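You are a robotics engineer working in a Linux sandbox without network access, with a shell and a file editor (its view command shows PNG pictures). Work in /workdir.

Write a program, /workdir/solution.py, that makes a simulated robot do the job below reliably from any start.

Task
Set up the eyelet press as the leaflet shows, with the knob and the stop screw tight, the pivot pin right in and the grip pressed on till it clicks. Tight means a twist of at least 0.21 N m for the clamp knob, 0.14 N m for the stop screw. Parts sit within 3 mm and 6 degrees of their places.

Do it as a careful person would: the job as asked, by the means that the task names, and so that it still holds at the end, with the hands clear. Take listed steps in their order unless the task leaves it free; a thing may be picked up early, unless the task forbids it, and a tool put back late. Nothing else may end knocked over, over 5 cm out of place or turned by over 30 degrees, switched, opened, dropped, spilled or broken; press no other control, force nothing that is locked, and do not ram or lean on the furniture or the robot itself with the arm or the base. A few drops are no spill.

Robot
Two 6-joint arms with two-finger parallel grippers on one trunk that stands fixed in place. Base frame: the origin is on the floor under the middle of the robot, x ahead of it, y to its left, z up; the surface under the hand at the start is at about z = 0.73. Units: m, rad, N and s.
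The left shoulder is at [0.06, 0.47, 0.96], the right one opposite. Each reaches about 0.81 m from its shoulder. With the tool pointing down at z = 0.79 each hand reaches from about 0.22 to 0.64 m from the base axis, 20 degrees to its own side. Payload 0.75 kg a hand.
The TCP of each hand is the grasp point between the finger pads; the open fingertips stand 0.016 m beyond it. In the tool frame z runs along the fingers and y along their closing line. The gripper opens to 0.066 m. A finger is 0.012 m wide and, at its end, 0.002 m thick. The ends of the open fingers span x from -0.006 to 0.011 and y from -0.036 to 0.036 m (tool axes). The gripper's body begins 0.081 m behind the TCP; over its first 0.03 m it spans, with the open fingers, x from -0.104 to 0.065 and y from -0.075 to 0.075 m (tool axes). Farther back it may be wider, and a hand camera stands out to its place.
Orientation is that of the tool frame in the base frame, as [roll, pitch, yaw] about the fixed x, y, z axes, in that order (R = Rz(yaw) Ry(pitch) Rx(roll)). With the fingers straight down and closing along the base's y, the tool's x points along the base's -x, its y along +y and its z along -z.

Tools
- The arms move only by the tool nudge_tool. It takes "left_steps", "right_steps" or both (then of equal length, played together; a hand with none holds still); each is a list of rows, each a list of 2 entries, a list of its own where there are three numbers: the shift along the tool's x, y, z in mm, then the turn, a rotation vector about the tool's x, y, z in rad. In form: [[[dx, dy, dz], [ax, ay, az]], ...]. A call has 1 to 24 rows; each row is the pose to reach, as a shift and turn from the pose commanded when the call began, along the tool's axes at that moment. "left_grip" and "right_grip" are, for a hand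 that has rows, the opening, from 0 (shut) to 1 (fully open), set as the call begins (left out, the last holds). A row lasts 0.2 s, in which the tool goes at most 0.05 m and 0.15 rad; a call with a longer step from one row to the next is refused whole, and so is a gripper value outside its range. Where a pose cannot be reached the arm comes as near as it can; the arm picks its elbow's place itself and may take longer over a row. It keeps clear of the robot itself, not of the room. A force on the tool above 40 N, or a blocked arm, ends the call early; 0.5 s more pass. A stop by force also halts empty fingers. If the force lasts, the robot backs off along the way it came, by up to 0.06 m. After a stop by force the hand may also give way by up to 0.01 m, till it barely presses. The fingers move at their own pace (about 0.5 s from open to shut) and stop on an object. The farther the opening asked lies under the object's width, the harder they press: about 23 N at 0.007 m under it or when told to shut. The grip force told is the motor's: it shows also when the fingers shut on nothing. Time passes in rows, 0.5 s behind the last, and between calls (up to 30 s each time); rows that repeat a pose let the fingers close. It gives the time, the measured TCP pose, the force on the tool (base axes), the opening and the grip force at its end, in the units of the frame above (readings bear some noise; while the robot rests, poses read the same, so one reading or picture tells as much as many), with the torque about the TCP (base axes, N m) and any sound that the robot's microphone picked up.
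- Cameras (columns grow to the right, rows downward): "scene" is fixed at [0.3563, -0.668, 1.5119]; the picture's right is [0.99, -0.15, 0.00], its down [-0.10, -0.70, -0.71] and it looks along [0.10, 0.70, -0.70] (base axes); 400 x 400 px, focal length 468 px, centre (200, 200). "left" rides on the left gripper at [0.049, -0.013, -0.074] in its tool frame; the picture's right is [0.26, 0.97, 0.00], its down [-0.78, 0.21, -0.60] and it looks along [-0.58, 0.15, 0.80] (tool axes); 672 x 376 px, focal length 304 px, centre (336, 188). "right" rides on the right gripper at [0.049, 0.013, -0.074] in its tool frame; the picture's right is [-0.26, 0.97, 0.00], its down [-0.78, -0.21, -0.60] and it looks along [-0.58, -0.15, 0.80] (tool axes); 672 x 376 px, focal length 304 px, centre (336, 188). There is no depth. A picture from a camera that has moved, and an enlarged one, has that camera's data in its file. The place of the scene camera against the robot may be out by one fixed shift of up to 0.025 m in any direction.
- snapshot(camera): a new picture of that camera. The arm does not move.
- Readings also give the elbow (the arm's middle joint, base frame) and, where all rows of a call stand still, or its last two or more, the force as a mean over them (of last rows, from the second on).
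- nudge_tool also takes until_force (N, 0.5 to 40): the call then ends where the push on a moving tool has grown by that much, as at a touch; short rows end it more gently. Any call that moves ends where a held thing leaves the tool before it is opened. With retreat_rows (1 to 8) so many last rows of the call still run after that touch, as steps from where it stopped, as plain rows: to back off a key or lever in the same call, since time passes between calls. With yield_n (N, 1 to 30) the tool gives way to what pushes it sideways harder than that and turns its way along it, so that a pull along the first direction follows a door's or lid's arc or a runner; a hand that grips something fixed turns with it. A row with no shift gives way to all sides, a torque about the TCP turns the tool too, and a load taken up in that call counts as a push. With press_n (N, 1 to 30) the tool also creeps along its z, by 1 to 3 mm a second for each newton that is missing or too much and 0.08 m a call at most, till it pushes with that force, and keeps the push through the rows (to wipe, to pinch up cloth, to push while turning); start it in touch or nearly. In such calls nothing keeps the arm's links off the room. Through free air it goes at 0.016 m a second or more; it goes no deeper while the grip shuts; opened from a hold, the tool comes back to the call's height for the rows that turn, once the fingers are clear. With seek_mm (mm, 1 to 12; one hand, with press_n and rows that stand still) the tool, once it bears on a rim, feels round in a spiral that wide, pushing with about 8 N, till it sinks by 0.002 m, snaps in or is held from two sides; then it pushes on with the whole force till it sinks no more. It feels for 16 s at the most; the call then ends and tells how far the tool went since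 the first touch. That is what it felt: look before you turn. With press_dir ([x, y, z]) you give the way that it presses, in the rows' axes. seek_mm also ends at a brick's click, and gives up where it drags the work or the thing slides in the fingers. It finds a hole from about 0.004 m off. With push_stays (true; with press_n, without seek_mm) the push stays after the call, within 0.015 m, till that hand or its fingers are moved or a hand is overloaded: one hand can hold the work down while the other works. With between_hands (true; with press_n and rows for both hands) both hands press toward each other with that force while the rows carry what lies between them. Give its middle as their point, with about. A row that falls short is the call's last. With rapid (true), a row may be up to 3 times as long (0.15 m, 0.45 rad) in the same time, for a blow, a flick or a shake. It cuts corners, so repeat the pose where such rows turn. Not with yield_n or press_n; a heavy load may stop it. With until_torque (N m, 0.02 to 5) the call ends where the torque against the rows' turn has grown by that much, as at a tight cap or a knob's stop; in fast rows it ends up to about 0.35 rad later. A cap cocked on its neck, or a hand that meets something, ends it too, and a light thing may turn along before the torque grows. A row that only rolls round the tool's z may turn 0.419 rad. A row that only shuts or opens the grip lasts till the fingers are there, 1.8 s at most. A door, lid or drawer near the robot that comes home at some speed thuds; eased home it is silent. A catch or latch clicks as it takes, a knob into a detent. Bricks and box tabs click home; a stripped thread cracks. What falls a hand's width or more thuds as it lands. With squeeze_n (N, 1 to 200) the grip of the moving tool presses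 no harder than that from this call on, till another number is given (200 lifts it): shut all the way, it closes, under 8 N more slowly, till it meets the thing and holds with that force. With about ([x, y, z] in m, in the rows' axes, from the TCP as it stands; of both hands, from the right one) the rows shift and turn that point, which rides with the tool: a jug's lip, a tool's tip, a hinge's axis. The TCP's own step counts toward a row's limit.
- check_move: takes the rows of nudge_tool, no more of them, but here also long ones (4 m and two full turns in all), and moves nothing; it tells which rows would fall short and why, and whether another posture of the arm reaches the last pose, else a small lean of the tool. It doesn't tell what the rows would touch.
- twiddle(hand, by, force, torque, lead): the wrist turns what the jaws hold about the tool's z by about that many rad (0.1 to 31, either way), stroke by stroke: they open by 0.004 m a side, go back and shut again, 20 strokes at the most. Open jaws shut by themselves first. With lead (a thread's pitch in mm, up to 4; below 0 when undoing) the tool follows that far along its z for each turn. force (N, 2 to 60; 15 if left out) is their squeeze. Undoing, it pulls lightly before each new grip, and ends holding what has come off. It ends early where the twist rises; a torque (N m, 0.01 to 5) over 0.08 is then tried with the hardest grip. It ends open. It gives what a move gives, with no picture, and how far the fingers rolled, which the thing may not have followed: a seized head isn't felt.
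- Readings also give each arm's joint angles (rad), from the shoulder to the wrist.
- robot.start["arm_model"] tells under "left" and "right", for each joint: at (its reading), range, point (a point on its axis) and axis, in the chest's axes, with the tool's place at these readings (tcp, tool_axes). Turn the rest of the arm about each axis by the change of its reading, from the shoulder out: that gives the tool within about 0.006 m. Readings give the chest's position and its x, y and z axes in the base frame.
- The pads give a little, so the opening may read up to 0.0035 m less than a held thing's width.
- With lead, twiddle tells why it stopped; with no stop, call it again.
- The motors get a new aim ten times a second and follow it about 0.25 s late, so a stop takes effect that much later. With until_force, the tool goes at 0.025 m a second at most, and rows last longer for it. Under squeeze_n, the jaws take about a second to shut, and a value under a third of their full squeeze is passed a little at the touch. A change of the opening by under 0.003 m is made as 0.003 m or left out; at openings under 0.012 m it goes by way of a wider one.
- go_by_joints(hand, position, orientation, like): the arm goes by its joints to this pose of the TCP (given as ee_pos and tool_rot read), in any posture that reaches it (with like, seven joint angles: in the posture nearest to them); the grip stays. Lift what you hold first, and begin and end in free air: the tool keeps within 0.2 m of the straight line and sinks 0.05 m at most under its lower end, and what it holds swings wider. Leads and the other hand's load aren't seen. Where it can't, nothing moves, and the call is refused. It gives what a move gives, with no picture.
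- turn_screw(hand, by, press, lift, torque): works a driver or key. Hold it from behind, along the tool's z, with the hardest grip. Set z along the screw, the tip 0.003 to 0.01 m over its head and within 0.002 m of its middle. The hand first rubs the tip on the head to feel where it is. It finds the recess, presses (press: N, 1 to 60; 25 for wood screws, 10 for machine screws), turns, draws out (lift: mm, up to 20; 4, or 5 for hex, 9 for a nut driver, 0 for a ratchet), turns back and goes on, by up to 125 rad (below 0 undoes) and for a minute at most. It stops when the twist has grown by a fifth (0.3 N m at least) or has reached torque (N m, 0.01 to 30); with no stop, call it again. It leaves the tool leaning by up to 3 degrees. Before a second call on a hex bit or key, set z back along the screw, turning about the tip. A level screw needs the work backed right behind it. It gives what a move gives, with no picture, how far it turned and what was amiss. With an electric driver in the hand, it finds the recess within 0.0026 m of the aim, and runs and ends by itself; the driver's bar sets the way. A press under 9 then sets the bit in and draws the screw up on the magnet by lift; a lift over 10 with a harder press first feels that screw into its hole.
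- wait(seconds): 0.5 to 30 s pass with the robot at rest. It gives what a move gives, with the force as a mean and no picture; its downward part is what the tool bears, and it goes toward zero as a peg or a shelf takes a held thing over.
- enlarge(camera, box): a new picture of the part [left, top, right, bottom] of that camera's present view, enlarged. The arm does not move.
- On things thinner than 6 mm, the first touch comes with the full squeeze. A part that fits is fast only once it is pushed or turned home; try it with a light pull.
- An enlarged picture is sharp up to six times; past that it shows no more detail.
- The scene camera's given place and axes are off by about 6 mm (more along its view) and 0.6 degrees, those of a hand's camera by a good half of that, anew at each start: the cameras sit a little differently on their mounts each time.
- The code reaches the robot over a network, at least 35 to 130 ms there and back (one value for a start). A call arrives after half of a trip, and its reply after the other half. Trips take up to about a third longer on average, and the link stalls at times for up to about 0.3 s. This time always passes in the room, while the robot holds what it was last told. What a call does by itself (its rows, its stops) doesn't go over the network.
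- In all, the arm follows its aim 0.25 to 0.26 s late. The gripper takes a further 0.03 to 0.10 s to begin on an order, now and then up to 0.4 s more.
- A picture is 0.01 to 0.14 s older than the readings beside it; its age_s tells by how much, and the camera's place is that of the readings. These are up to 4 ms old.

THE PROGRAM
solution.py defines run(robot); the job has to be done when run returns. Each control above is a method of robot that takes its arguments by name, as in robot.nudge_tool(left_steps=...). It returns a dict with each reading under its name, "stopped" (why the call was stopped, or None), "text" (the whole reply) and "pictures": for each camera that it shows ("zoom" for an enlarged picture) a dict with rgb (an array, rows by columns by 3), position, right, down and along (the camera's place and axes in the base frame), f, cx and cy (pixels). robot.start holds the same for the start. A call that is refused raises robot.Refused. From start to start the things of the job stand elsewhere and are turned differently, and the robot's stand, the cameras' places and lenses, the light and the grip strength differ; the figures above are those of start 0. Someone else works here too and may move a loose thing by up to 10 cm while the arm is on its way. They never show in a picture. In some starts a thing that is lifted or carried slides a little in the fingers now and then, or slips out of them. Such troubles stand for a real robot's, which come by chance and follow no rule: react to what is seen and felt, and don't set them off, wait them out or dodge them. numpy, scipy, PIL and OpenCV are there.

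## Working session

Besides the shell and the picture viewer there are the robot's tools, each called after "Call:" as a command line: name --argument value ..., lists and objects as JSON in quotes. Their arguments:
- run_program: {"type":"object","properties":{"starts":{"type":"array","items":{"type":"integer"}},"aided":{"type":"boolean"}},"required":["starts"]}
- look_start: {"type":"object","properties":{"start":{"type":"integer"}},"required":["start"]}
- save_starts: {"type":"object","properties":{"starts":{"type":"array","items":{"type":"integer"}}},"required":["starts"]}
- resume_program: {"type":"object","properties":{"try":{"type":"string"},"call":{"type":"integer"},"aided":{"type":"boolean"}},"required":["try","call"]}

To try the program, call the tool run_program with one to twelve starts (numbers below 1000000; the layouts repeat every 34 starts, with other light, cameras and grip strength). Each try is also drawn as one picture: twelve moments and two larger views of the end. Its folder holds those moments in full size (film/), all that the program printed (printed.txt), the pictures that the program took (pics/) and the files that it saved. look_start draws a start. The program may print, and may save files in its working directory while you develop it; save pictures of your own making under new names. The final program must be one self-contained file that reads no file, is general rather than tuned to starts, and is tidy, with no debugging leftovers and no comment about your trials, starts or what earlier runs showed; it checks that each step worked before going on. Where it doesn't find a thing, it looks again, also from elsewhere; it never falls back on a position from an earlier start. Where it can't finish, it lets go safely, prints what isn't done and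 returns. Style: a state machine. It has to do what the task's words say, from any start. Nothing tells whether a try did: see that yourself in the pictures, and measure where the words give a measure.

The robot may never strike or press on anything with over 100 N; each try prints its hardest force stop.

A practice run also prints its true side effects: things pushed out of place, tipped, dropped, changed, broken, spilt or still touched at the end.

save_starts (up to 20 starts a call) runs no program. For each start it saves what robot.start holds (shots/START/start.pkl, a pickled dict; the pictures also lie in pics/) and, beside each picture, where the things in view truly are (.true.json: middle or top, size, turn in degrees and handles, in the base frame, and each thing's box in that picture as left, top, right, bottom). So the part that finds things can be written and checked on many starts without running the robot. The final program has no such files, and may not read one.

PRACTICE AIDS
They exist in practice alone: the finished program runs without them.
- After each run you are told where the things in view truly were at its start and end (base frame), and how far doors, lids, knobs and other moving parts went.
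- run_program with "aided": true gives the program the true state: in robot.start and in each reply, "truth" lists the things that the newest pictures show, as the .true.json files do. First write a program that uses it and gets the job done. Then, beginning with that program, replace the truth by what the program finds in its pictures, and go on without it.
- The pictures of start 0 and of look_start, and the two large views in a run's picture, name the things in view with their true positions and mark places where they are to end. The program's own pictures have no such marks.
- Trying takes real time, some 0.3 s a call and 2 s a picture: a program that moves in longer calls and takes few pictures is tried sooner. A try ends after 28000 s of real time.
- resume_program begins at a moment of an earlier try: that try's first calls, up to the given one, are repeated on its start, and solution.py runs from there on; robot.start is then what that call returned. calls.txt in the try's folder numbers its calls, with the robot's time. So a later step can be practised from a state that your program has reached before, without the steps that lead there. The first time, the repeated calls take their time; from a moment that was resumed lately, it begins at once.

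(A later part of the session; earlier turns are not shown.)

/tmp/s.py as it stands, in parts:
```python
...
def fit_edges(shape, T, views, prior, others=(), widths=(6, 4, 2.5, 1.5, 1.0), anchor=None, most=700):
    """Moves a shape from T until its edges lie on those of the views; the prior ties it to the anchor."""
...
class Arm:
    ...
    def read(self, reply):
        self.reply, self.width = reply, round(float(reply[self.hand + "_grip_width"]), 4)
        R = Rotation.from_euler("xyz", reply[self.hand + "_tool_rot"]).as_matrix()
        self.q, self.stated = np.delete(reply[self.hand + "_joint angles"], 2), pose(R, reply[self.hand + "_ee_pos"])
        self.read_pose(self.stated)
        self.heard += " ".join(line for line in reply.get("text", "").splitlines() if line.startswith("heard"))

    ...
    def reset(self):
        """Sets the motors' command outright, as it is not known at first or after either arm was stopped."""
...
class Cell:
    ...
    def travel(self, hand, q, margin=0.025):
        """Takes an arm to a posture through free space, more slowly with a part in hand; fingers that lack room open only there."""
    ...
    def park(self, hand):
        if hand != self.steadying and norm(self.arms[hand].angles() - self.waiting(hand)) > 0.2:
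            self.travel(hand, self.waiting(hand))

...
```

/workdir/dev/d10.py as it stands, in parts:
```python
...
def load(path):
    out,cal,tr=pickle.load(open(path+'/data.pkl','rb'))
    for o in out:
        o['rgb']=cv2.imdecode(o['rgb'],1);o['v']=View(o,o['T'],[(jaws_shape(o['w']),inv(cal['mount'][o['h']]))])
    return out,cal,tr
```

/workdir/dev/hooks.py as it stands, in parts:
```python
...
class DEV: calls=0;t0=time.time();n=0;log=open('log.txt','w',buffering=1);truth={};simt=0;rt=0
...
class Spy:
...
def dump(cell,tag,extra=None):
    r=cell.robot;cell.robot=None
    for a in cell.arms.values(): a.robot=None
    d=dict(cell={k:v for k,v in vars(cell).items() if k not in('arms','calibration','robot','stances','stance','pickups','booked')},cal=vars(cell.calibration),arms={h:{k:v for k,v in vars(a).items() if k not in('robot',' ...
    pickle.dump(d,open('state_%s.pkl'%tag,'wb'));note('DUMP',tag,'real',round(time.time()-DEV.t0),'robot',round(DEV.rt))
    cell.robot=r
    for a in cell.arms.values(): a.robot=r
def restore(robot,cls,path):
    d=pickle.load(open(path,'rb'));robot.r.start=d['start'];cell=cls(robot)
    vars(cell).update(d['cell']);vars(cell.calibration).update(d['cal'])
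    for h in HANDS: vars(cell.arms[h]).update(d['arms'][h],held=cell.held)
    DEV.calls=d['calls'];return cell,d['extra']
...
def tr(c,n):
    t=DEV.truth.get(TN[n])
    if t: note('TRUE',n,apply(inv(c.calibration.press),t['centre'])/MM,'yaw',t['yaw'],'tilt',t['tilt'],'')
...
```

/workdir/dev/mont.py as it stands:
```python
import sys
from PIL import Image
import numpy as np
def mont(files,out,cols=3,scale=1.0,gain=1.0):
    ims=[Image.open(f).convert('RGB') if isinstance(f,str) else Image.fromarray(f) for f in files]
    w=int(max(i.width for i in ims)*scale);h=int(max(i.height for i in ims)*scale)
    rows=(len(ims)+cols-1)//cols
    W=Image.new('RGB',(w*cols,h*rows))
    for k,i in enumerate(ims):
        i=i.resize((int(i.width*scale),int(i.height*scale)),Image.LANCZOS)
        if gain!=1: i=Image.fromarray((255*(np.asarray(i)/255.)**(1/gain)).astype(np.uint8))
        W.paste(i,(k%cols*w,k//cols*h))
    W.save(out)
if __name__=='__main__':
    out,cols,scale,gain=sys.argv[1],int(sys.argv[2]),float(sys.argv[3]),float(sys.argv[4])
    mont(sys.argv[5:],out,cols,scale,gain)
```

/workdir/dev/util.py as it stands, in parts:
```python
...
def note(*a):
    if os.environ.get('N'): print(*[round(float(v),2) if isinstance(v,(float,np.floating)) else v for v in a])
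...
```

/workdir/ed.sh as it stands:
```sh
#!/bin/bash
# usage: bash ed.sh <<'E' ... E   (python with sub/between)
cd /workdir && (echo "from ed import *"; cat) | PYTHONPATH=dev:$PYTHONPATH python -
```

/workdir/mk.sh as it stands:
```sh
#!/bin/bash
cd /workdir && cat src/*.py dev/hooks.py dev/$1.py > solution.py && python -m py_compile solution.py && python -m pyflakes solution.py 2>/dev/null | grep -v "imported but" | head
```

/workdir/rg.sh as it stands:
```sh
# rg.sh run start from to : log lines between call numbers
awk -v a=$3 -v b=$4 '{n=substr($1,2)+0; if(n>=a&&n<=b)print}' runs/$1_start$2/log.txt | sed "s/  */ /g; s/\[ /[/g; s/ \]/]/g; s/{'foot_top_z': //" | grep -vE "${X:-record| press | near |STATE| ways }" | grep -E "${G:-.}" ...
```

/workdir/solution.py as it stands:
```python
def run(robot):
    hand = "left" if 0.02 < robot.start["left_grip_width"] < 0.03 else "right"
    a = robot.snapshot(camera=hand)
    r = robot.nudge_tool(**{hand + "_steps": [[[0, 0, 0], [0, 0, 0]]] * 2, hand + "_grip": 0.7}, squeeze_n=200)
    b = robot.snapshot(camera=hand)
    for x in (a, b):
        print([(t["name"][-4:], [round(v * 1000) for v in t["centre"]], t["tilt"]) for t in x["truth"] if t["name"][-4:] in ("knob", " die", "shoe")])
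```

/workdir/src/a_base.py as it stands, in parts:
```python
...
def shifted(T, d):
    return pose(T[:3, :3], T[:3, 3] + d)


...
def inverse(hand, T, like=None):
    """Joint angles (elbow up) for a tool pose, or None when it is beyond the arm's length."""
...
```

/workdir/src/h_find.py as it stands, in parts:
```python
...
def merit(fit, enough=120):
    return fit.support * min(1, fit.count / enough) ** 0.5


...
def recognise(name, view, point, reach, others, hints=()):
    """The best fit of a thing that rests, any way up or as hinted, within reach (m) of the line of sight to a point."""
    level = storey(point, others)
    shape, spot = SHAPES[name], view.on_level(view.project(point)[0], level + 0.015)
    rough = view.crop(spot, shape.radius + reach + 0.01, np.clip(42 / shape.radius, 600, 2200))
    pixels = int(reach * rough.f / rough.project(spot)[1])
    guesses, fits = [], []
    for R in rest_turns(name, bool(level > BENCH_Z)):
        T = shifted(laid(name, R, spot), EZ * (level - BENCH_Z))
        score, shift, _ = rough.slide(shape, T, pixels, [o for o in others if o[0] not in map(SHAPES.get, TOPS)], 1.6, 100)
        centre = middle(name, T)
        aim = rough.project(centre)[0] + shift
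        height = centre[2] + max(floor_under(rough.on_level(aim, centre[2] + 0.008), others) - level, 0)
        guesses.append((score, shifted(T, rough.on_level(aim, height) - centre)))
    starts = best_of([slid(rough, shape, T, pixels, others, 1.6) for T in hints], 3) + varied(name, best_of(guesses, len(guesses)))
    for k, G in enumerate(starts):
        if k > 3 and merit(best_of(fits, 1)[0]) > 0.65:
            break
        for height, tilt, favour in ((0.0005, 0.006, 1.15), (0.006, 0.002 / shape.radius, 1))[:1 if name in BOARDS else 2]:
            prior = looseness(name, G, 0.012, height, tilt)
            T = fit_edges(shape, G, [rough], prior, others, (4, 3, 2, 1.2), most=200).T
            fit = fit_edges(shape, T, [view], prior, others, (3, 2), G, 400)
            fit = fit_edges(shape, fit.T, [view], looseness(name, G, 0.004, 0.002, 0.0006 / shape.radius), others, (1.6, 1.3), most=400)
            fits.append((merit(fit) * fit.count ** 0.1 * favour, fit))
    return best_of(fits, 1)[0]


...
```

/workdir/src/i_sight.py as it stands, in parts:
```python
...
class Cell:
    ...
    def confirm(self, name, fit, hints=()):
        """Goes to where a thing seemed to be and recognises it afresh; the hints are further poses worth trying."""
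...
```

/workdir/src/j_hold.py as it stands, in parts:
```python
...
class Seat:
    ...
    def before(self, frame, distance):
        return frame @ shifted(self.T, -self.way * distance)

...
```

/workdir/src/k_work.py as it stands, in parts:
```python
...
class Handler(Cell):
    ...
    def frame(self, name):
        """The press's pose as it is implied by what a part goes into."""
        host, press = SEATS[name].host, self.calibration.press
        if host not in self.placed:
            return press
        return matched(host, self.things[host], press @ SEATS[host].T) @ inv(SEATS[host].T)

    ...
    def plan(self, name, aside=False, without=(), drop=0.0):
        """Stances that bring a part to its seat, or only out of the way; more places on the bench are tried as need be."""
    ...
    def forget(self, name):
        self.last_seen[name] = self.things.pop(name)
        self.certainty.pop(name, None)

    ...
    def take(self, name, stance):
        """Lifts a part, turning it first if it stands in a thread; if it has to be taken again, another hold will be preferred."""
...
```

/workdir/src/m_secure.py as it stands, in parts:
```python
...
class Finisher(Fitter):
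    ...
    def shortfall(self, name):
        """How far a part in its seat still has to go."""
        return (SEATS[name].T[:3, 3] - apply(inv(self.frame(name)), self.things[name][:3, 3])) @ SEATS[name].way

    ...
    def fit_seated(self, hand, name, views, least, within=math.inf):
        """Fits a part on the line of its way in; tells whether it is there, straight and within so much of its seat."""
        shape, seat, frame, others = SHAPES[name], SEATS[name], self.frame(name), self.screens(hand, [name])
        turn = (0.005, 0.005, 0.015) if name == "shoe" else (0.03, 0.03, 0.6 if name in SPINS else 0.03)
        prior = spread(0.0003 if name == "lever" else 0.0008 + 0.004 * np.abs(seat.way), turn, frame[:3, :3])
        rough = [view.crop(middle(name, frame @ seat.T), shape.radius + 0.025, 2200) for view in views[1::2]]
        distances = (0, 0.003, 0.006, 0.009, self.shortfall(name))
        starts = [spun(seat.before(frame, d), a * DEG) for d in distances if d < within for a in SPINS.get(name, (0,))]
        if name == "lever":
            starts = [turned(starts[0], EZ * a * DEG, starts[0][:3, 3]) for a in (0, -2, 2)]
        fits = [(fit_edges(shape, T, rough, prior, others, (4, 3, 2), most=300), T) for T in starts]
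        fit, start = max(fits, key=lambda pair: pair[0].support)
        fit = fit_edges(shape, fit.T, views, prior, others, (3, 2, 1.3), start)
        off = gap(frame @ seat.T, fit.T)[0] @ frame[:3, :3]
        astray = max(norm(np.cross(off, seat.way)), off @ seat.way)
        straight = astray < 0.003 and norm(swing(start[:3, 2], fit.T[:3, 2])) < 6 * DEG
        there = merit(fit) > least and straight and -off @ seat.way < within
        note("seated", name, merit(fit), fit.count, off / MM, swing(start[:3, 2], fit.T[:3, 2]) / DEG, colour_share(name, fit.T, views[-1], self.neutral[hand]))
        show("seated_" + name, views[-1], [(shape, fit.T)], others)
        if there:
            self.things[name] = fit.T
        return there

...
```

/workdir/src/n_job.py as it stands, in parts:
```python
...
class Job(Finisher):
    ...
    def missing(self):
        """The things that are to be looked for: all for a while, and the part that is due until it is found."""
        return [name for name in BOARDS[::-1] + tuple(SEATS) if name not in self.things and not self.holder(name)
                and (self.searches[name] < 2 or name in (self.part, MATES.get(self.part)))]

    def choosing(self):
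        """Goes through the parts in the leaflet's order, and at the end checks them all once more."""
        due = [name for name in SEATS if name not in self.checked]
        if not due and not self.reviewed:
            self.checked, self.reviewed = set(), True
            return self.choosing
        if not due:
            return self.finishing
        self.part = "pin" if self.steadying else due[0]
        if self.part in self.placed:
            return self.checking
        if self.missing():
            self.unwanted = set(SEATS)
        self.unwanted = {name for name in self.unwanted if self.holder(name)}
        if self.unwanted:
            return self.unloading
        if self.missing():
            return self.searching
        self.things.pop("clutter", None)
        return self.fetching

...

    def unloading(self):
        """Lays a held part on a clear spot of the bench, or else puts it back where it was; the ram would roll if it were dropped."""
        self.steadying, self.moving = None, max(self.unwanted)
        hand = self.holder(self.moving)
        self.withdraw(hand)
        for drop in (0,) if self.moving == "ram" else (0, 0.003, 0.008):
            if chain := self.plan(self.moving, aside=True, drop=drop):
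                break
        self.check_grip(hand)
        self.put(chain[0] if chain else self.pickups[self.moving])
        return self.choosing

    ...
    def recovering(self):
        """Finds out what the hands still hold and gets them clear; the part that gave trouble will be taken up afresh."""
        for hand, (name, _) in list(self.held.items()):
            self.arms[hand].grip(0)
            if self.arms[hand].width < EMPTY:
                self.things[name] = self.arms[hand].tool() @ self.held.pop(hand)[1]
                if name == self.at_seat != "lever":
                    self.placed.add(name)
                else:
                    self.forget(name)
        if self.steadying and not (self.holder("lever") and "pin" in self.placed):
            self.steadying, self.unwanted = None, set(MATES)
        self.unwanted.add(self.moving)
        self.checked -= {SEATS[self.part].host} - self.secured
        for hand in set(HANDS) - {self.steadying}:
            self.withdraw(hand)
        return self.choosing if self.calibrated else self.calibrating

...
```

```bash
cd /workdir && python - <<'E'
import glob,re,numpy as np
xs=[]
for d in sorted(glob.glob('runs/05[0-6]_start*')):
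    try: L=open(d+'/log.txt').read().split('\n')
    except Exception: continue
    on=False
    for l in L:
        on|='STATE releasing knob' in l
        if on and 'seated shoe' in l:
            v=[float(x) for x in re.findall(r'-?\d+\.?\d*',l.split('seated shoe')[1])]
            xs.append(v[2])
            if abs(v[2])>1.5 and '056_start216' not in d: print(d,re.sub(' +',' ',l)[:70])
print(len(xs))
E
grep -n "def confirm" -A34 src/i_sight.py | cut -d- -f2- | cut -c1-160
```

```text
runs/050_start68 [242] seated shoe 0.777 234 [-1.58 0.15 0.18] [-0.11 -0.05 0. ] 0.564
runs/051_start73 [371] seated shoe 0.837 205 [-3.5 0.24 -0.17] [-0.1 -0.02 0. ] 0.644
runs/051_start75 [776] seated shoe 0.857 254 [-1.67 -0.3 0.2 ] [ 0.11 -0.01 0. ] 0.891
runs/051_start85 [679] seated shoe 0.861 272 [-1.69 -0.39 0.23] [ 0.38 0.01 -0. ] 0.707
runs/053_start73 [448] seated shoe 0.789 213 [ 3.45 -0.61 0.04] [ 0.01 -0. 0. ] 0.912
runs/053_start73 [556] seated shoe 0.611 269 [-6.05 0.13 0.33] [ 0.08 0.01 -0. ] 0.971
runs/053_start73 [568] seated shoe 0.682 204 [-11.14 -0.54 -0.17] [ 0. 0.02 -0. ] 0.962
runs/053_start73 [696] seated shoe 0.712 249 [-5.21 -0.47 1.09] [ 0.05 0.07 -0. ] 0.947
runs/054_start140 [254] seated shoe 0.802 236 [-5.68 0.35 0.35] [-0.09 0.14 0. ] 0.918
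runs/054_start140 [260] seated shoe 0.878 252 [-5.61 -0.45 0.24] [ 0.14 -0.13 0. ] 0.872
runs/054_start140 [266] seated shoe 0.805 400 [-5.17 0.24 -0.19] [-0.27 0.15 0. ] 0.789
runs/054_start140 [269] seated shoe 0.827 582 [-5.01 0.03 -0.24] [ 0. 0.1 -0. ] 0.813
runs/054_start140 [275] seated shoe 0.799 608 [-4.56 0.29 -0.58] [ 0.12 -0.03 0. ] 0.828
runs/054_start140 [281] seated shoe 0.865 507 [-4.99 -0.08 -0.4 ] [ 0.11 0.08 -0. ] 0.73
runs/054_start140 [404] seated shoe 0.86 304 [-5.2 -0.28 0.05] [ 0.27 -0.12 0. ] 0.835
runs/054_start140 [407] seated shoe 0.834 507 [-4.93 -0.23 -0.11] [ 0.14 -0.02 0. ] 0.76
runs/054_start140 [413] seated shoe 0.803 472 [-5.15 0.35 0.03] [-0.07 0.15 0. ] 0.843
runs/054_start140 [419] seated shoe 0.819 552 [-4.59 0.23 -0.54] [ 0.19 -0.07 0. ] 0.782
runs/054_start140 [422] seated shoe 0.857 503 [-4.49 0.11 -0.45] [ 0.08 -0.06 0. ] 0.804
runs/054_start140 [526] seated shoe 0.711 295 [2.61 0.53 0.57] [-0.13 -0.02 0. ] 0.819
runs/054_start152 [590] seated shoe 0.801 494 [-9.04 -0.52 -0.08] [ 0.45 -0.03 0. ] 0.78
runs/054_start152 [594] seated shoe 0.83 524 [-8.63 -0.15 -0.45] [ 0.18 0. -0. ] 0.795
runs/055_start149 [243] seated shoe 0.717 283 [-4.22 0.95 0.8 ] [-0.08 -0.04 0. ] 0.813
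runs/055_start149 [249] seated shoe 0.822 256 [-5. -0.28 0.22] [ 0.17 -0.05 0. ] 0.82
runs/055_start149 [255] seated shoe 0.728 341 [-4.68 0.5 0.04] [-0.26 0.05 0. ] 0.9
runs/055_start149 [258] seated shoe 0.741 590 [-4.5 0.27 -0.16] [ 0. -0.03 0. ] 0.815
runs/055_start149 [264] seated shoe 0.808 578 [-4.24 0.35 -0.31] [ 0.12 -0.07 0. ] 0.799
runs/055_start149 [270] seated shoe 0.781 473 [-4.4 -0. -0.34] [ 0.03 0.08 -0. ] 0.686
runs/055_start149 [287] seated shoe 0.794 539 [-4.4 0.13 -0.22] [-0.02 -0.02 0. ] 0.8
runs/055_start149 [293] seated shoe 0.843 569 [-4.45 0.18 -0.3 ] [ 0.07 -0.13 0. ] 0.785
runs/055_start149 [299] seated shoe 0.814 455 [-4.59 0.06 -0.35] [-0.03 0.05 0. ] 0.742
runs/055_start149 [396] seated shoe 0.823 262 [-5.81 -0.14 0.23] [ 0.13 -0.06 0. ] 0.853
runs/055_start149 [399] seated shoe 0.773 499 [-5.43 -0.07 0.01] [ 0.12 -0.14 0. ] 0.761
runs/055_start149 [405] seated shoe 0.727 487 [-5.17 0.33 -0.26] [-0.08 0. 0. ] 0.803
runs/055_start149 [411] seated shoe 0.797 496 [-5.23 0.1 -0.28] [ 0.14 -0.14 0. ] 0.707
runs/055_start149 [414] seated shoe 0.79 515 [-5.05 0.36 -0.46] [ 0.17 0.02 -0. ] 0.811
runs/055_start149 [432] seated shoe 0.847 503 [-1.58 -0.38 -0.03] [ 0.05 0.04 -0. ] 0.81
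runs/055_start180 [355] seated shoe 0.774 237 [-4.35 0.12 -0.12] [-0.03 0.03 0. ] 0.682
runs/056_start136 [279] seated shoe 0.805 318 [-1.56 0.08 0.41] [-0.15 0.03 0. ] 0.825
runs/056_start209 [393] seated shoe 0.854 186 [-6.01 0.15 0.15] [-0.11 -0.07 0. ] 0.689
runs/056_start209 [1013] seated shoe 0.697 242 [-1.51 -1.06 0.13] [ 0.08 -0.05 0. ] 0.92
509
312:    def confirm(self, name, fit, hints=()):
        """Goes to where a thing seemed to be and recognises it afresh; the hints are further poses worth trying."""
        shape, spot = SHAPES[name], middle(name, fit.T)
        hand = nearer_hand(spot)
        self.park(OTHER[hand])
        for _ in range(2):
            side = EZ + (0.3 if name in BOARDS else 0.7) * unit((SHOULDER[hand] - spot) * (1, 1, 0))
            if not self.visit(hand, spot, 0.2 + 1.4 * shape.radius, side, without=BOARDS + ("shoe",)):
                return False
            view, others = self.look(hand, spot, shape.radius * 1.3 + 0.02), self.screens(hand)
            rivals = [n for n in next((kin for kin in (BOARDS, ("die", "knob")) if name in kin), [name]) if n not in self.things]
            fits = {n: recognise(n, view, spot, 0.012 + shape.radius * 0.6, others, [fit.T, *hints] * (n == name)) for n in rivals}
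            credit, name = max((self.credit(hand, n, fits[n], view), n) for n in rivals)
            fit, spot = fits[name], middle(name, fits[name].T)
            show(name + "_conf", view, [(SHAPES[name], fit.T)], others)
            if credit < 0.43:
                return False
            outline, before = apply(fit.T, SHAPES[name].P[::20]), self.screens(hand, BOARDS) * (name not in BOARDS)
            if credit > 0.54 and view.open_to(outline).mean() > 0.75 and view.open_to(outline, before).mean() > 0.6:
                self.record(name, fit)
                for part, (board, T) in STOWED.items():
                    if board == name:
                        self.things.setdefault(part, self.things[name] @ T)
                return True
        return False

    def survey(self, names, centre, spread_by, views=14):
        """Looks about the bench, first round a centre, until the things are found; gives those that were not."""
        self.dead_ends = []
        pictures = itertools.islice(self.roam(centre, spread_by), views)
        while missing := [name for name in names if name not in self.things]:
            hand, view = next(pictures, (None, None))
            if view is None:
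                break
            show("survey", view)
```

```bash
cd /workdir && bash ed.sh <<'E'
sub('m_','''        fits = [(fit_edges(shape, T, rough, prior, others, (4, 3, 2), most=300), T) for T in starts]
        fit, start = max(fits, key=lambda pair: pair[0].support)
''','''        fits = []
        for batch in (starts, [seat.before(frame, d * MM) for d in range(13, 50, 4) if name == "shoe" and d * MM < within]):
            fits += [(fit_edges(shape, T, rough, prior, others, (4, 3, 2), most=300), T) for T in batch]
            fit, start = max(fits, key=lambda pair: pair[0].support)
            if fit.support > 0.8:
                break
''')
sub('m_','''        note("seated", name, merit(fit), fit.count,''','''        note("seated", name, merit(fit), fit.count, max(f.support for f, _ in fits[:5]), len(fits),''')
sub('n_','''            return self.searching
        self.things.pop("clutter", None)
''','''            return self.searching
        self.things.pop("clutter", None)
''')
sub('n_','''        if self.unwanted:
            return self.unloading
        if self.missing():
''','''        if self.unwanted:
            return self.unloading
        if self.part == "die" and "knob" in self.placed - self.secured and self.shortfall("shoe") > 0.0035:
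            return self.restoring
        if self.missing():
''')
sub('n_','''    def unloading(self):
''','''    def restoring(self):
        """Takes the knob out of a shoe that it has knocked back from its stop, so that the shoe can be pushed home anew."""
        self.placed.remove("knob")
        self.checked, self.secured = self.checked - {"shoe"}, self.secured - {"shoe"}
        self.things["knob"] = SEATS["knob"].before(self.frame("knob"), THREAD)
        self.forget("knob")
        if self.confirm("knob", Fit(self.last_seen["knob"])) and (chain := self.plan("knob", aside=True)):
            self.moving, self.unwanted = "knob", {"knob"}
            self.take("knob", chain[0])
            return self.unloading
        return self.choosing

    def unloading(self):
''')
sub('n_','''        self.checked -= {SEATS[self.part].host} - self.secured
''','''        if self.part not in self.secured:
            self.checked.discard(SEATS[self.part].host)
''')
E
grep -n "def forget" -A8 src/*.py | cut -d- -f3-; grep -n "^THREAD\|THREAD =" src/*.py; grep -n "def recognise" -A32 src/h_find.py | cut -d- -f2- | cut -c1-170; grep -n "def credit" -A16 src/i_sight.py | cut -d- -f2- | cut -c1-170
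```

```text
src/k_work.py:153:    def forget(self, name):
        self.last_seen[name] = self.things.pop(name)
        self.certainty.pop(name, None)

    def refresh(self, hand, name):
        """Looks closely at a resting part. If it is gone it is forgotten, and so is a board that has gone with it."""
        if self.sharpen(hand, name):
            return
        for board in [board for board in BOARDS if board in self.things]:
src/k_work.py:9:TWISTS, PITCH, THREAD = {"knob": 0.21, "screw": 0.14}, 0.001, 0.0061
150:def recognise(name, view, point, reach, others, hints=()):
    """The best fit of a thing that rests, any way up or as hinted, within reach (m) of the line of sight to a point."""
    level = storey(point, others)
    shape, spot = SHAPES[name], view.on_level(view.project(point)[0], level + 0.015)
    rough = view.crop(spot, shape.radius + reach + 0.01, np.clip(42 / shape.radius, 600, 2200))
    pixels = int(reach * rough.f / rough.project(spot)[1])
    guesses, fits = [], []
    for R in rest_turns(name, bool(level > BENCH_Z)):
        T = shifted(laid(name, R, spot), EZ * (level - BENCH_Z))
        score, shift, _ = rough.slide(shape, T, pixels, [o for o in others if o[0] not in map(SHAPES.get, TOPS)], 1.6, 100)
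        centre = middle(name, T)
        aim = rough.project(centre)[0] + shift
        height = centre[2] + max(floor_under(rough.on_level(aim, centre[2] + 0.008), others) - level, 0)
        guesses.append((score, shifted(T, rough.on_level(aim, height) - centre)))
    starts = best_of([slid(rough, shape, T, pixels, others, 1.6) for T in hints], 3) + varied(name, best_of(guesses, len(guesses)))
    for k, G in enumerate(starts):
        if k > 3 and merit(best_of(fits, 1)[0]) > 0.65:
            break
        for height, tilt, favour in ((0.0005, 0.006, 1.15), (0.006, 0.002 / shape.radius, 1))[:1 if name in BOARDS else 2]:
            prior = looseness(name, G, 0.012, height, tilt)
            T = fit_edges(shape, G, [rough], prior, others, (4, 3, 2, 1.2), most=200).T
            fit = fit_edges(shape, T, [view], prior, others, (3, 2), G, 400)
            fit = fit_edges(shape, fit.T, [view], looseness(name, G, 0.004, 0.002, 0.0006 / shape.radius), others, (1.6, 1.3), most=400)
            fits.append((merit(fit) * fit.count ** 0.1 * favour, fit))
    return best_of(fits, 1)[0]


def oddities(view, known, press):
    """Pixels round which a picture shows edges of all directions that no known thing explains, the clearest first."""
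    small = [(shape, T) for shape, T in known if shape not in (SHAPES["rack"], SHAPES["rest"], SHAPES["press"], SHAPES["shoe"])]
    explained = (view.fingers(5) | view.cover(small, 3)).astype(np.uint8)
    for shape, T in known:
        if len(shape.P):
255:    def credit(self, hand, name, fit, view):
        """The merit of a fit, less where things do not usually lie.

        It has none if it is of the wrong colour, is inside another thing, or would do as well farther along some straight edges.
        """
        centre, low, others = middle(name, fit.T), lowest(name, fit.T), self.obstacles((name,) + ZONES)
        share = colour_share(name, fit.T, view, self.neutral[hand])
        clash = name not in BOARDS and any(shape.distance(apply(inv(T), [centre]))[0] < 0 for shape, T in others
                                           if shape not in map(SHAPES.get, BOARDS))
        height = low - storey(centre, others)
        aloft = min(abs(height), abs(low - floor_under(centre, others))) > 0.0045 and name not in BOARDS + tuple(STOWED)
        beyond = any(SHAPES[zone].distance(apply(inv(self.things[zone]), [centre]))[0] < 0 for zone in ("backdrop", "leaflet"))
        note("try", name, merit(fit), fit.count, share, clash, aloft, beyond, centre / MM, (low - BENCH_Z) / MM)
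        if name in ("ram", "lever"):
            along = [shifted(fit.T, fit.T[:3, 2] * SHAPES[name].radius * d) for d in (-0.4, 0.4)]
            rivals = [fit_edges(SHAPES[name], T, [view], spread(0.0003, 0.003), others, (1.3,)) for T in along]
            clash |= max(rival.support for rival in rivals) > 0.9 * fit.support
```

```bash
cd /workdir && bash ed.sh <<'E'
sub('g_','''        self.aim, self.stated_mount, self.looks, self.drift = self.q, CAMERA[hand], 0, np.zeros(3)
''','''        self.aim, self.stated_mount, self.looks, self.drift, self.knocks = self.q, CAMERA[hand], 0, np.zeros(3), 0
''')
sub('g_','''            if reason:
                self.arms[OTHER[self.hand]].reset()
''','''            if reason:
                self.knocks += "force" in reason
                self.arms[OTHER[self.hand]].reset()
''')
sub('l_','''        arm.drift, arm.heard = np.zeros(3), ""
        self.park(OTHER[hand])
        self.travel(hand, inverse(hand, shifted(stance.T, stance.place.exits[-1])))
        self.sight_press''','''        arm.drift, arm.heard, knocks = np.zeros(3), "", arm.knocks
        self.park(OTHER[hand])
        self.travel(hand, inverse(hand, shifted(stance.T, stance.place.exits[-1])))
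        self.sight_press''')
sub('l_','''            if self.steadying and along < seat.rim - 0.005:
''','''            if arm.knocks > knocks + 1:
                break
            if self.steadying and along < seat.rim - 0.005:
''')
sub('n_','''PATIENCE = 22
''','''# The job is given up after so many troubles with one part, or so many stops by force.
PATIENCE, MOST_KNOCKS = 22, 15
''')
sub('n_','''            if state and self.troubles[self.part] > PATIENCE:
''','''            if state and (self.troubles[self.part] > PATIENCE or sum(arm.knocks for arm in self.arms.values()) > MOST_KNOCKS):
''')
E
for r in 049 050 051 053 054 055 056; do for d in runs/${r}_start*; do n=$(grep -c "STOPPED.*force on" $d/log.txt 2>/dev/null); [ "${n:-0}" -gt 1 ] && echo $d $n; done; done
cat > dev/t12.py <<'E'
class DevJob(Job):
    def checking(self):
        n=self.part
        if 'knob' in self.secured: return self.finishing
        try: return Job.checking(self)
        finally: tr(self,n)
def run(robot):
    robot=Spy(robot);now=robot.r.start;R='/workdir/runs/056_start216/'
    c,_=restore(robot,DevJob,R+'state_end.pkl');DEV.cell=c
    s=pickle.load(open(R+'state_sur.pkl','rb'))['cell'];P=c.calibration.press
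    for k in ('troubles','repeats','searches','last_seen','brush','unwanted','way_out'): setattr(c,k,s[k])
    c.things=dict(s['things']);c.held.clear();c.unseen=set()
    for n in('shoe','die','knob'): c.things[n]=SEATS[n].before(P,.013*(n=='knob'))
    c.placed={'shoe','die','knob'};c.checked={'shoe'};c.secured={'shoe'};c.hand='left';c.moving='knob';DEV.calls=288
    for a in c.arms.values(): a.read(now);a.knocks=0;a.opening=a.told=a.width;a.reset()
    c.calibrating=c.choosing
    try: c.run()
    except Exception: note(traceback.format_exc());print('CRASH')
    del c.calibrating
    dump(c,'end',DEV.truth)
E
./mk.sh t12
```

```text
runs/049_start35 2
runs/049_start43 4
runs/049_start52 5
runs/050_start73 2
runs/054_start149 3
runs/056_start216 67
```

Call:
resume_program --try "056_start216" --call 288 --aided true

```text
start 216: the program ran to its end; ended at 3142 s after 1319 calls; force stops 0; side effects: none; picture: runs/061_start216/film.png
truly, at the start (base frame, m): die shoe middle [0.366, 0.25, 0.735], turned 102.0 degrees; eyelet die middle [0.637, 0.032, 0.742], turned -174.0 degrees; return spring middle [0.55, 0.238, 0.743], turned -116.0 degrees; press ram middle [0.441, 0.131, 0.797], turned -42.0 degrees; press lever middle [0.644, -0.336, 0.762], turned 134.0 degrees; pivot pin middle [0.583, -0.267, 0.755], turned -101.0 degrees; clamp knob middle [0.615, 0.076, 0.744], turned -67.0 degrees; stop screw middle [0.437, 0.073, 0.753], turned -68.0 degrees; lever grip middle [0.566, -0.371, 0.759], turned -102.0 degrees; tooling rack middle [0.421, 0.066, 0.752], turned -42.0 degrees; rewind button middle [0.371, 0.398, 0.747], turned -79.0 degrees; brake ring middle [0.428, 0.409, 0.751], turned -79.0 degrees; small parts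 board middle [0.395, 0.428, 0.741], turned -79.0 degrees; button spring middle [0.361, 0.45, 0.745], turned -79.0 degrees; spring drum middle [0.417, 0.461, 0.746], turned -79.0 degrees
truly, at the end (base frame, m): die shoe middle [0.48, -0.135, 0.749], turned -79.0 degrees; eyelet die middle [0.43, -0.297, 0.74], turned 114.0 degrees; return spring middle [0.55, 0.238, 0.743], turned -116.0 degrees; press lever middle [0.644, -0.336, 0.762], turned 134.0 degrees; pivot pin middle [0.583, -0.267, 0.755], turned -101.0 degrees; clamp knob middle [0.456, -0.14, 0.763], turned 123.0 degrees; lever grip middle [0.566, -0.371, 0.759], turned -102.0 degrees; tape spool middle [0.315, 0.772, 0.737], turned -64.0 degrees; sewing tape leaflet middle [0.611, 0.644, 0.863], turned -79.0 degrees
Trouble while fitting the die: the die is not in its seat
Trouble while fitting the die: the die was not found
Trouble while fitting the die: the die is not in its seat
Trouble while fitting the die: there is no way to handle the die
Trouble while fitting the die: the die does not go in
Trouble while fitting the die: the die does not go in
Trouble while fitting the die: the die does not go in
Trouble while fitting the die: the die is not in its seat
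Trouble while fitting the die: the die was not found
Trouble while fitting the die: the die is not in its seat
Trouble while fitting the die: the die is not in its seat
Trouble while fitting the die: the fingers missed the die
Trouble while fitting the die: the die does not go in
Trouble while fitting the die: the die does not go in
Trouble while fitting the die: the die does not go in
Trouble while fitting the die: the die does not go in
Not fitted, or not confirmed: shoe, die, knob, screw, spring, ram, lever, pin, grip
```

```bash
cd /workdir && X='record| ways | press | near |inspect' W=125 bash rg.sh 061 216 288 400 | head -36; python dev/mont.py pics/m1.png 3 0.6 1 $(ls runs/061_start216/dbg/*seated_shoe* | head -6)
```

```text
[290] STATE choosing shoe
[290] STATE checking die
[295] seated shoe 0.706 390 0.771 15 [-17.95 -0.09 -0.3] [-0.18 0.09 0.] 0.814
[295] seated die 0.227 445 0.376 5 [0.43 0.29 4.04] [0.7 -0.07 -0.] 0.507
[301] seated shoe 0.827 238 0.898 5 [-18.52 -0.49 0.24] [0.22 0.07 -0.] 0.821
[301] seated die 0.287 430 0.393 5 [0.26 -0.43 -1.23] [-0.48 0.8 0.] 0.814
[307] seated shoe 0.767 312 0.909 5 [-18.17 0.07 -0.11] [-0.12 0.07 0.] 0.775
[307] seated die 0.21 411 0.329 5 [0.13 0.08 -1.56] [1.39 0.71 -0.] 0.757
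[307] TRUE die [4.14 -7.87 28.2] yaw -146.0 tilt 89 
[307] TROUBLE the die is not in its seat 
[307] STATE recovering die
[307] STATE choosing die
[307] STATE checking shoe
[311] seated shoe 0.584 354 0.605 1 [1.69 0.08 -0.12] [-0.04 0.1 0.] 0.567
[311] TRUE shoe [-58.98 -6.83 18.22] yaw -78 tilt 0 
[311] STATE choosing shoe
[311] STATE searching die
[316] try die 0.465 237 0.557 True True False [552.74 -129.22 751.27] 10
[320] try die 0.458 372 0.392 False False False [279.22 -175.12 740.43] -0.606
[321] try die 0.406 320 0.722 False False False [520.98 -126.3 766.22] 24.2
[322] try die 0 0 0.00614 False False False [547.63 95.72 741.] 0
[323] try die 0.368 326 0.905 False False False [450.72 -156.9 739.27] -1.83
[324] try die 0 0 0.000146 False False False [526.86 4.41 741.] 0
[327] try die 0.351 339 0.893 False False False [266.11 -117.78 740.85] -0.452
[328] try die 0.349 337 0.9 False False False [271.2 -117.23 740.94] -0.398
[329] try die 0.465 320 0.692 False False False [518.79 -121.49 764.08] 22.1
[330] try die 0.453 59 0.012 False False False [654.58 -15.4 740.17] -1.53
[331] try die 0.373 294 1 False False False [448.78 -144.62 740.29] -1.23
[333] try die 0.427 339 0.731 False False False [515.84 -118.82 765.24] 24.3
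[336] try die 0.631 128 0.028 False False False [407.66 88.58 755.53] 13.1
[337] try die 0.349 224 0.691 False False False [631.34 -20.12 741.3] 0.175
[338] try die 0.251 227 0.759 False False False [468.19 137.39 753.23] 12.2
[341] try die 0.403 367 0.472 False False False [503.72 82.37 753.15] 12.1
[342] try die 0.345 269 0.985 False False False [446.45 -136.09 740.87] -0.214
[343] try die 0.426 371 0.398 False False False [459.16 30.95 753.01] 12
[346] try die 0 0 0.00451 False False False [580.72 -36.14 740.78] 1.11e-13
```

View /workdir/pics/m1.png

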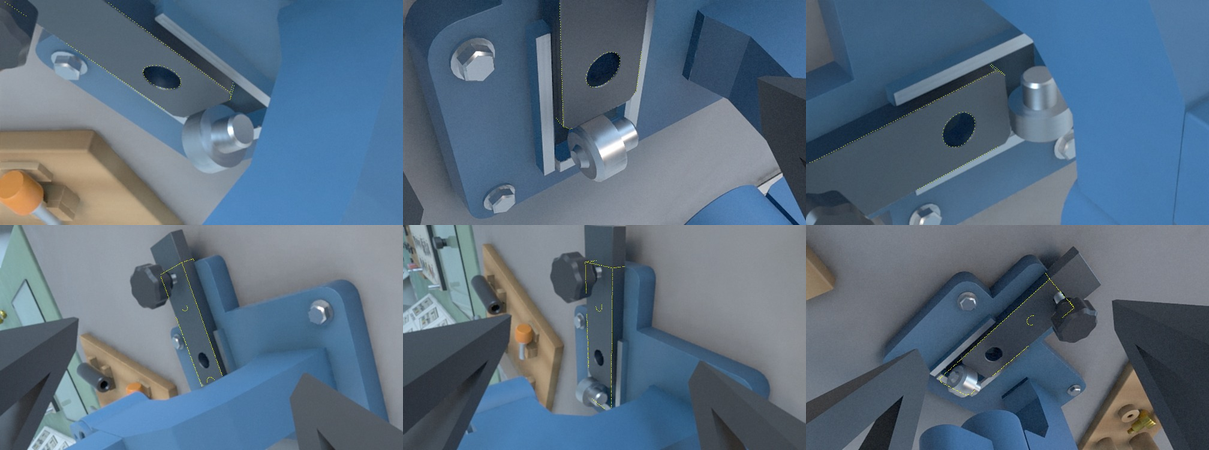

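```bash
cd /workdir && bash ed.sh <<'E'
sub('n_','''        if self.part not in self.secured:
            self.checked.discard(SEATS[self.part].host)
''','''        self.checked -= {SEATS[self.part].host} - self.secured
''')
sub('n_','''        if self.part == "die" and "knob" in self.placed - self.secured and self.shortfall("shoe") > 0.0035:
            return self.restoring
''','')
sub('n_','''        self.part = "pin" if self.steadying else due[0]
''','''        self.part = "pin" if self.steadying else due[0]
        if "knob" in self.placed - self.secured and "die" not in self.things and not self.held and self.shortfall("shoe") > 0.0035:
            return self.restoring
''')
sub('n_','''        """Takes the knob out of a shoe that it has knocked back from its stop, so that the shoe can be pushed home anew."""
        self.placed.remove("knob")
        self.checked, self.secured = self.checked - {"shoe"}, self.secured - {"shoe"}
''','''        """Takes the knob out of a shoe that it has knocked back; the shoe is pushed home anew once the die is in it again."""
        self.placed.remove("knob")
        self.checked, self.secured = self.checked | {"shoe"}, self.secured | {"shoe"}
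''')
E
./mk.sh t12
```

```text
(no output)
```

Call:
resume_program --try "056_start216" --call 288 --aided true

```text
start 216: the program ran to its end; ended at 1399 s after 243 calls; force stops 0; side effects: none; picture: runs/062_start216/film.png
truly, at the start (base frame, m): die shoe middle [0.366, 0.25, 0.735], turned 102.0 degrees; eyelet die middle [0.637, 0.032, 0.742], turned -174.0 degrees; return spring middle [0.55, 0.238, 0.743], turned -116.0 degrees; press ram middle [0.441, 0.131, 0.797], turned -42.0 degrees; press lever middle [0.644, -0.336, 0.762], turned 134.0 degrees; pivot pin middle [0.583, -0.267, 0.755], turned -101.0 degrees; clamp knob middle [0.615, 0.076, 0.744], turned -67.0 degrees; stop screw middle [0.437, 0.073, 0.753], turned -68.0 degrees; lever grip middle [0.566, -0.371, 0.759], turned -102.0 degrees; tooling rack middle [0.421, 0.066, 0.752], turned -42.0 degrees; rewind button middle [0.371, 0.398, 0.747], turned -79.0 degrees; brake ring middle [0.428, 0.409, 0.751], turned -79.0 degrees; small parts board middle [0.395, 0.428, 0.741], turned -79.0 degrees; button spring middle [0.361, 0.45, 0.745], turned -79.0 degrees; spring drum middle [0.417, 0.461, 0.746], turned -79.0 degrees
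truly, at the end (base frame, m): die shoe middle [0.498, -0.132, 0.749], turned -79.0 degrees; eyelet die middle [0.53, -0.126, 0.756], turned -10.0 degrees; return spring middle [0.55, 0.238, 0.743], turned -116.0 degrees; press lever middle [0.644, -0.336, 0.762], turned 134.0 degrees; pivot pin middle [0.583, -0.267, 0.755], turned -101.0 degrees; clamp knob middle [0.472, -0.138, 0.755], turned -55.0 degrees; lever grip middle [0.566, -0.371, 0.759], turned -102.0 degrees; tape spool middle [0.315, 0.772, 0.737], turned -64.0 degrees; sewing tape leaflet middle [0.611, 0.644, 0.863], turned -79.0 degrees
Trouble while fitting the die: the die is not in its seat
Trouble while fitting the die: there is no way to handle the die
Trouble while fitting the die: there is no way to handle the die
Not fitted, or not confirmed: die, knob, screw, spring, ram, lever, pin, grip
```

```bash
cd /workdir; G='centre|PLAN|TROUBLE|MOVED|rak|STATE (rest|mak|press)' X='record' W=90 bash rg.sh 062 216 288 600 | head -50; echo; n=$(grep -m1 "TROUBLE the ram has slipped" runs/056_start209/log.txt | tr -dc '0-9'); X='record| ways | press | near |inspect|STATE' W=110 bash rg.sh 056 209 $((n-12)) $((n+75)) | grep -v "try ram 0.[0-4]\|try ram 0 " | head -50
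```

```text
[307] TROUBLE the die is not in its seat 
[307] STATE restoring die
[329] MOVED knob by [-6.49 -1.7 0.] tilt 90 90 since 328
[333] PLAN die 
[333] STATE making_room die
[333] TROUBLE there is no way to handle the die 
[333] PLAN die 
[333] STATE making_room die
[333] TROUBLE there is no way to handle the die 
[333] PLAN die r c8.3+2.6 t60 | r c5.5+2.6 t30
[345] MOVED die by [2.16 0.57 4.] tilt 89 89 since 344
[347] PLAN die r c5.5+0.0 t29
[371] STATE pressing shoe
[376] MOVED shoe by [18.44 0.25 0.] tilt 0 0 since 375
[376] MOVED die by [17.25 -0.52 0.] tilt 0 0 since 375
[384] PLAN knob r c0.6+1.6 t30 | r c0.6+1.6 t60
[393] PLAN knob r c0.6+0.0 t60
[406] centre 0.759 [0.31 0.38 0.] [0.4 0.62 1.27]
[408] centre 0.745 [0.4 0.11 0.] [0.7 -0.78 -0.77]
[410] centre 0.752 [0.39 0.12 0.] [0.12 -0.39 -1.02]
[412] centre 0.752 [-0.54 -0.58 0.] [-1.6 -1.25 -2.06]
[414] centre 0.756 [-0.76 -0.72 0.] [-1.26 -0.75 0.13]
[416] centre 0.771 [-0.78 -0.64 0.] [-0.8 0.1 0.32]
[418] centre 0.751 [-0.58 0.37 0.] [-0.32 0.19 0.2]
[420] centre 0.76 [-0.5 0.36 0.] [-0.02 0.65 -1.13]
[422] centre 0.747 [0.19 0.16 0.] [0.95 -0.29 -1.05]
[424] centre 0.758 [-0.11 -0.22 0.] [-0.07 -0.32 -1.19]

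[675] at part [-0.73 -0. 0.6]
[676] gripped ram 25 29
[677] STOPPED nudge_tool stopped in row 8 (left hand): the held thing left the tool; the commanded pose is now
[679] TROUBLE the ram has slipped out 
[683] try ram 0.603 301 0.658 False False False [367.98 301.61 812.97] 27.9
[683] PLAN ram l c0.3+1.9 t70 | l c0.5+1.9 t16 | r c1.1+2.4 t36 | r c2.7+2.4 t50
[687] TROUBLE the ram is not where it was 
[690] try ram 0.696 287 0.69 False False False [369.09 298.89 812.24] 27.2
[690] PLAN ram l c0.2+0.7 t60 | l c2.0+0.7 t26 | r c1.1+2.4 t36 | r c2.7+2.4 t50
[694] TROUBLE the ram is not where it was 
[697] try ram 0.723 280 0.7 False False False [371.44 299.61 810.63] 25.6
[697] PLAN ram l c0.2+1.0 t70 | l c1.8+1.0 t16 | r c1.1+2.4 t36 | r c2.7+2.4 t50
[701] TROUBLE the ram is not where it was 
[704] try ram 0.719 277 0.705 False False False [371.07 299.52 808.14] 23.1
[704] PLAN ram l c0.1+2.4 t50 | l c0.8+2.4 t36 | r c1.1+2.4 t36 | r c2.7+2.4 t50
[708] TROUBLE the ram is not where it was 
[711] try ram 0.75 263 0.731 False False False [373.63 298.96 807.88] 22.9
[711] PLAN ram l c0.1+1.5 t50 | l c2.1+1.5 t36 | r c0.5+3.1 t26 | r c2.9+3.1 t60
[715] TROUBLE the ram is not where it was 
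[718] try ram 0.778 263 0.715 False False False [373.65 297.69 805.92] 20.9
[718] PLAN ram l c0.2+3.1 t60 | l c0.6+3.1 t26 | r c0.5+3.1 t26 | r c2.9+3.1 t60
[721] TROUBLE the ram lies otherwise than was thought 
[721] PLAN ram l c0.3+3.4 t70 | l c0.5+3.4 t16 | r c1.1+3.9 t36 | r c2.7+3.9 t50
[727] at part [0.42 0.3 0.05]
[728] gripped ram 25 29.2
[730] PLAN ram l c0.6+0.0 t15 | r c1.1+3.9 t36 | r c2.7+3.9 t50
[741] PLAN ram r c1.2+3.9 t37 | r c2.7+3.9 t50
[750] at part [0.74 0.43 -0.67]
[751] gripped ram 25 29.3
[753] PLAN ram r c2.2+0.0 t47
```

```bash
cd /workdir && n=$(grep -m1 "TROUBLE the spring is not" runs/056_start206/log.txt | tr -dc '0-9'); X='record| ways | press |STATE' W=110 bash rg.sh 056 206 $((n-34)) $((n+16)) | grep -v "try spring 0.[0-4]" | head -40; echo;  n=$(grep -m1 "TROUBLE the screw does not" runs/056_start136/log.txt | tr -dc '0-9'); G='PLAN|step|TROU' W=80 bash rg.sh 056 136 $((n-130)) $((n+46)) | head -50; grep -E "seated die|TRUE die" runs/056_start214/log.txt | cut -c1-110
```

```text
[594] at part [-0.05 0.57 0.59]
[595] gripped spring 20 33.4
[597] inspect spring 0.8 384 [0.06 0. 1.46] [0.21 0.02 -0.17] 20
[597] PLAN spring r c2.7+0.0 t40
[602] inspect spring 0.79 386 [0.05 0.12 -0.1] [-0.05 -0.04 0.04] 20
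[604] inspect spring 0.799 385 [0.01 -0.04 -0.05] [0.17 -0.01 -0.14] 20
[604] near right spring 0.751 651 [-0.06 -0.02 0.02] [0.42 0.9 0.57]
[604] drift [-0.06 -0.03 -0.1] off [-0.01 0.52 0.]
[608] step -1.5 0 1.25 [0.2 -0.79 0.]
[609] step -2 0 0.36 [0.58 0.36 0.]
[611] MOVED spring by [-6.85 -3.75 -4.] tilt 0 52 since 610
[612] MOVED spring by [-0.98 0.19 -1.] tilt 52 57 since 611
[615] seated spring 0.378 1103 [0.17 -0.02 -0.25] [0.87 -0.52 0.] 0.294
[621] seated spring 0.316 937 [-0.19 -0.16 -0.43] [-0.67 -0.71 0.] 0.423
[627] seated spring 0.368 1182 [-0. 0.22 0.17] [-0.58 -0.13 0.] 0.315
[627] TRUE spring [-2.9 -6.55 131.31] yaw -25 tilt 57 
[627] TROUBLE the spring is not in its seat 
[629] try spring 0.598 385 0.631 False False False [570.06 -42.84 868.07] 121.2
[629] PLAN spring r c4.2+1.1 t43 | r c3.3+1.1 t30
[632] TROUBLE the spring lies otherwise than was thought 
[632] PLAN spring r c4.9+2.6 t37 | r c3.3+2.6 t30
[638] at part [0.34 0.39 -0.09]
[639] MOVED spring by [1.77 -1.37 1.] tilt 57 53 since 638
[639] gripped spring 20 32.5
[641] inspect spring 0.795 386 [-0.64 -0. 3.12] [0.31 17.14 -0.09] 20
[641] PLAN spring r c3.9+0.0 t47

[391] PLAN screw l c1.3+2.9 t10 | l c0.9+2.9 t10 | r c1.5+1.6 t30 | r c0.5+1.6 t
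[401] PLAN screw l c0.6+0.0 t13 | r c1.5+1.6 t30 | r c0.5+1.6 t60
[412] PLAN screw r c1.5+1.6 t30 | r c0.5+1.6 t60
[424] PLAN screw r c0.5+0.0 t60
[433] step 4.5 0 8.59 [-0.68 0.17 0.]
[434] step 4.5 4 8.33 [-0.02 0.51 0.]
[445] step 4.5 0 8.07 [0.91 0.45 0.]
[446] step 4.5 4 7.9 [1.45 0.51 0.]
[452] step 4.5 0 8.34 [-0.32 0.02 0.]
[453] step 4.5 4 8.14 [0.1 0.17 0.]
[459] step 4.5 0 8.08 [0.75 0.68 0.]
[460] step 4.5 4 7.88 [1.19 0.59 0.]
[467] step 4.5 0 8.27 [0.58 0.48 0.]
[468] step 4.5 4 7.82 [1.26 0.57 0.]
[474] step 4.5 0 8.34 [-1.08 0.66 0.]
[475] step 4.5 4 7.86 [-0.41 0.79 0.]
[483] step 4.5 0 8.42 [-0.05 0.28 0.]
[484] step 4.5 4 8.09 [0.28 0.27 0.]
[492] step 4.5 0 8.33 [0.13 0.91 0.]
[493] step 4.5 4 8.08 [0.68 0.92 0.]
[501] step 4.5 0 6.62 [0.36 -1.07 0.]
[502] step 3.2 0 6.61 [1.04 -0.6 0.]
[506] step 4.3 0 4.44 [0.66 0.01 0.]
[507] step 8.04 0 6.67 [-0.35 -0.42 0.]
[517] step 4.5 0 8.29 [0.07 0.72 0.]
[518] step 4.5 4 7.87 [1.04 1.24 0.]
[519] TROUBLE the screw does not go in 
[532] PLAN screw r c1.2+1.9 t20 | r c0.7+1.9 t70
[541] PLAN screw r c0.8+0.0 t73
[552] step 4.5 0 7.43 [0.57 0.15 0.]
[553] step 3.2 0 7.34 [1.44 0.35 0.]
[557] step 4.3 0 5.11 [0.66 0.1 0.]
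[558] step 8.71 0 5.16 [0.32 0.02 0.]
[560] step 5.11 0 4.99 [0.07 -0.32 0.]
[299] seated die 0.726 434 [-0.1  -0.46  0.74] [ 0.43 -0.16  0.  ] 0.92
[299] TRUE die [ 1.06 -1.97 25.64] yaw 154.0 tilt 0 
[351] seated die 0.8 409 [-0.02 -0.55  0.56] [ 0.35  0.17 -0.  ] 0.859
[351] TRUE die [ 1.06 -2.05 25.64] yaw 154.0 tilt 0 
[462] seated die 0.743 390 [-0.62 -0.47  0.58] [0.42 0.1  0.  ] 0.91
[462] TRUE die [ 0.97 -1.76 25.49] yaw 154.0 tilt 0 
[862] seated die 0.769 428 [ 0.27 -0.03  0.43] [0.02 0.04 0.  ] 0.82
[862] TRUE die [ 1.06 -1.71 25.24] yaw 154.0 tilt 0 
```

```bash
cd /workdir && ./mk.sh t10
```

```text
(no output)
```

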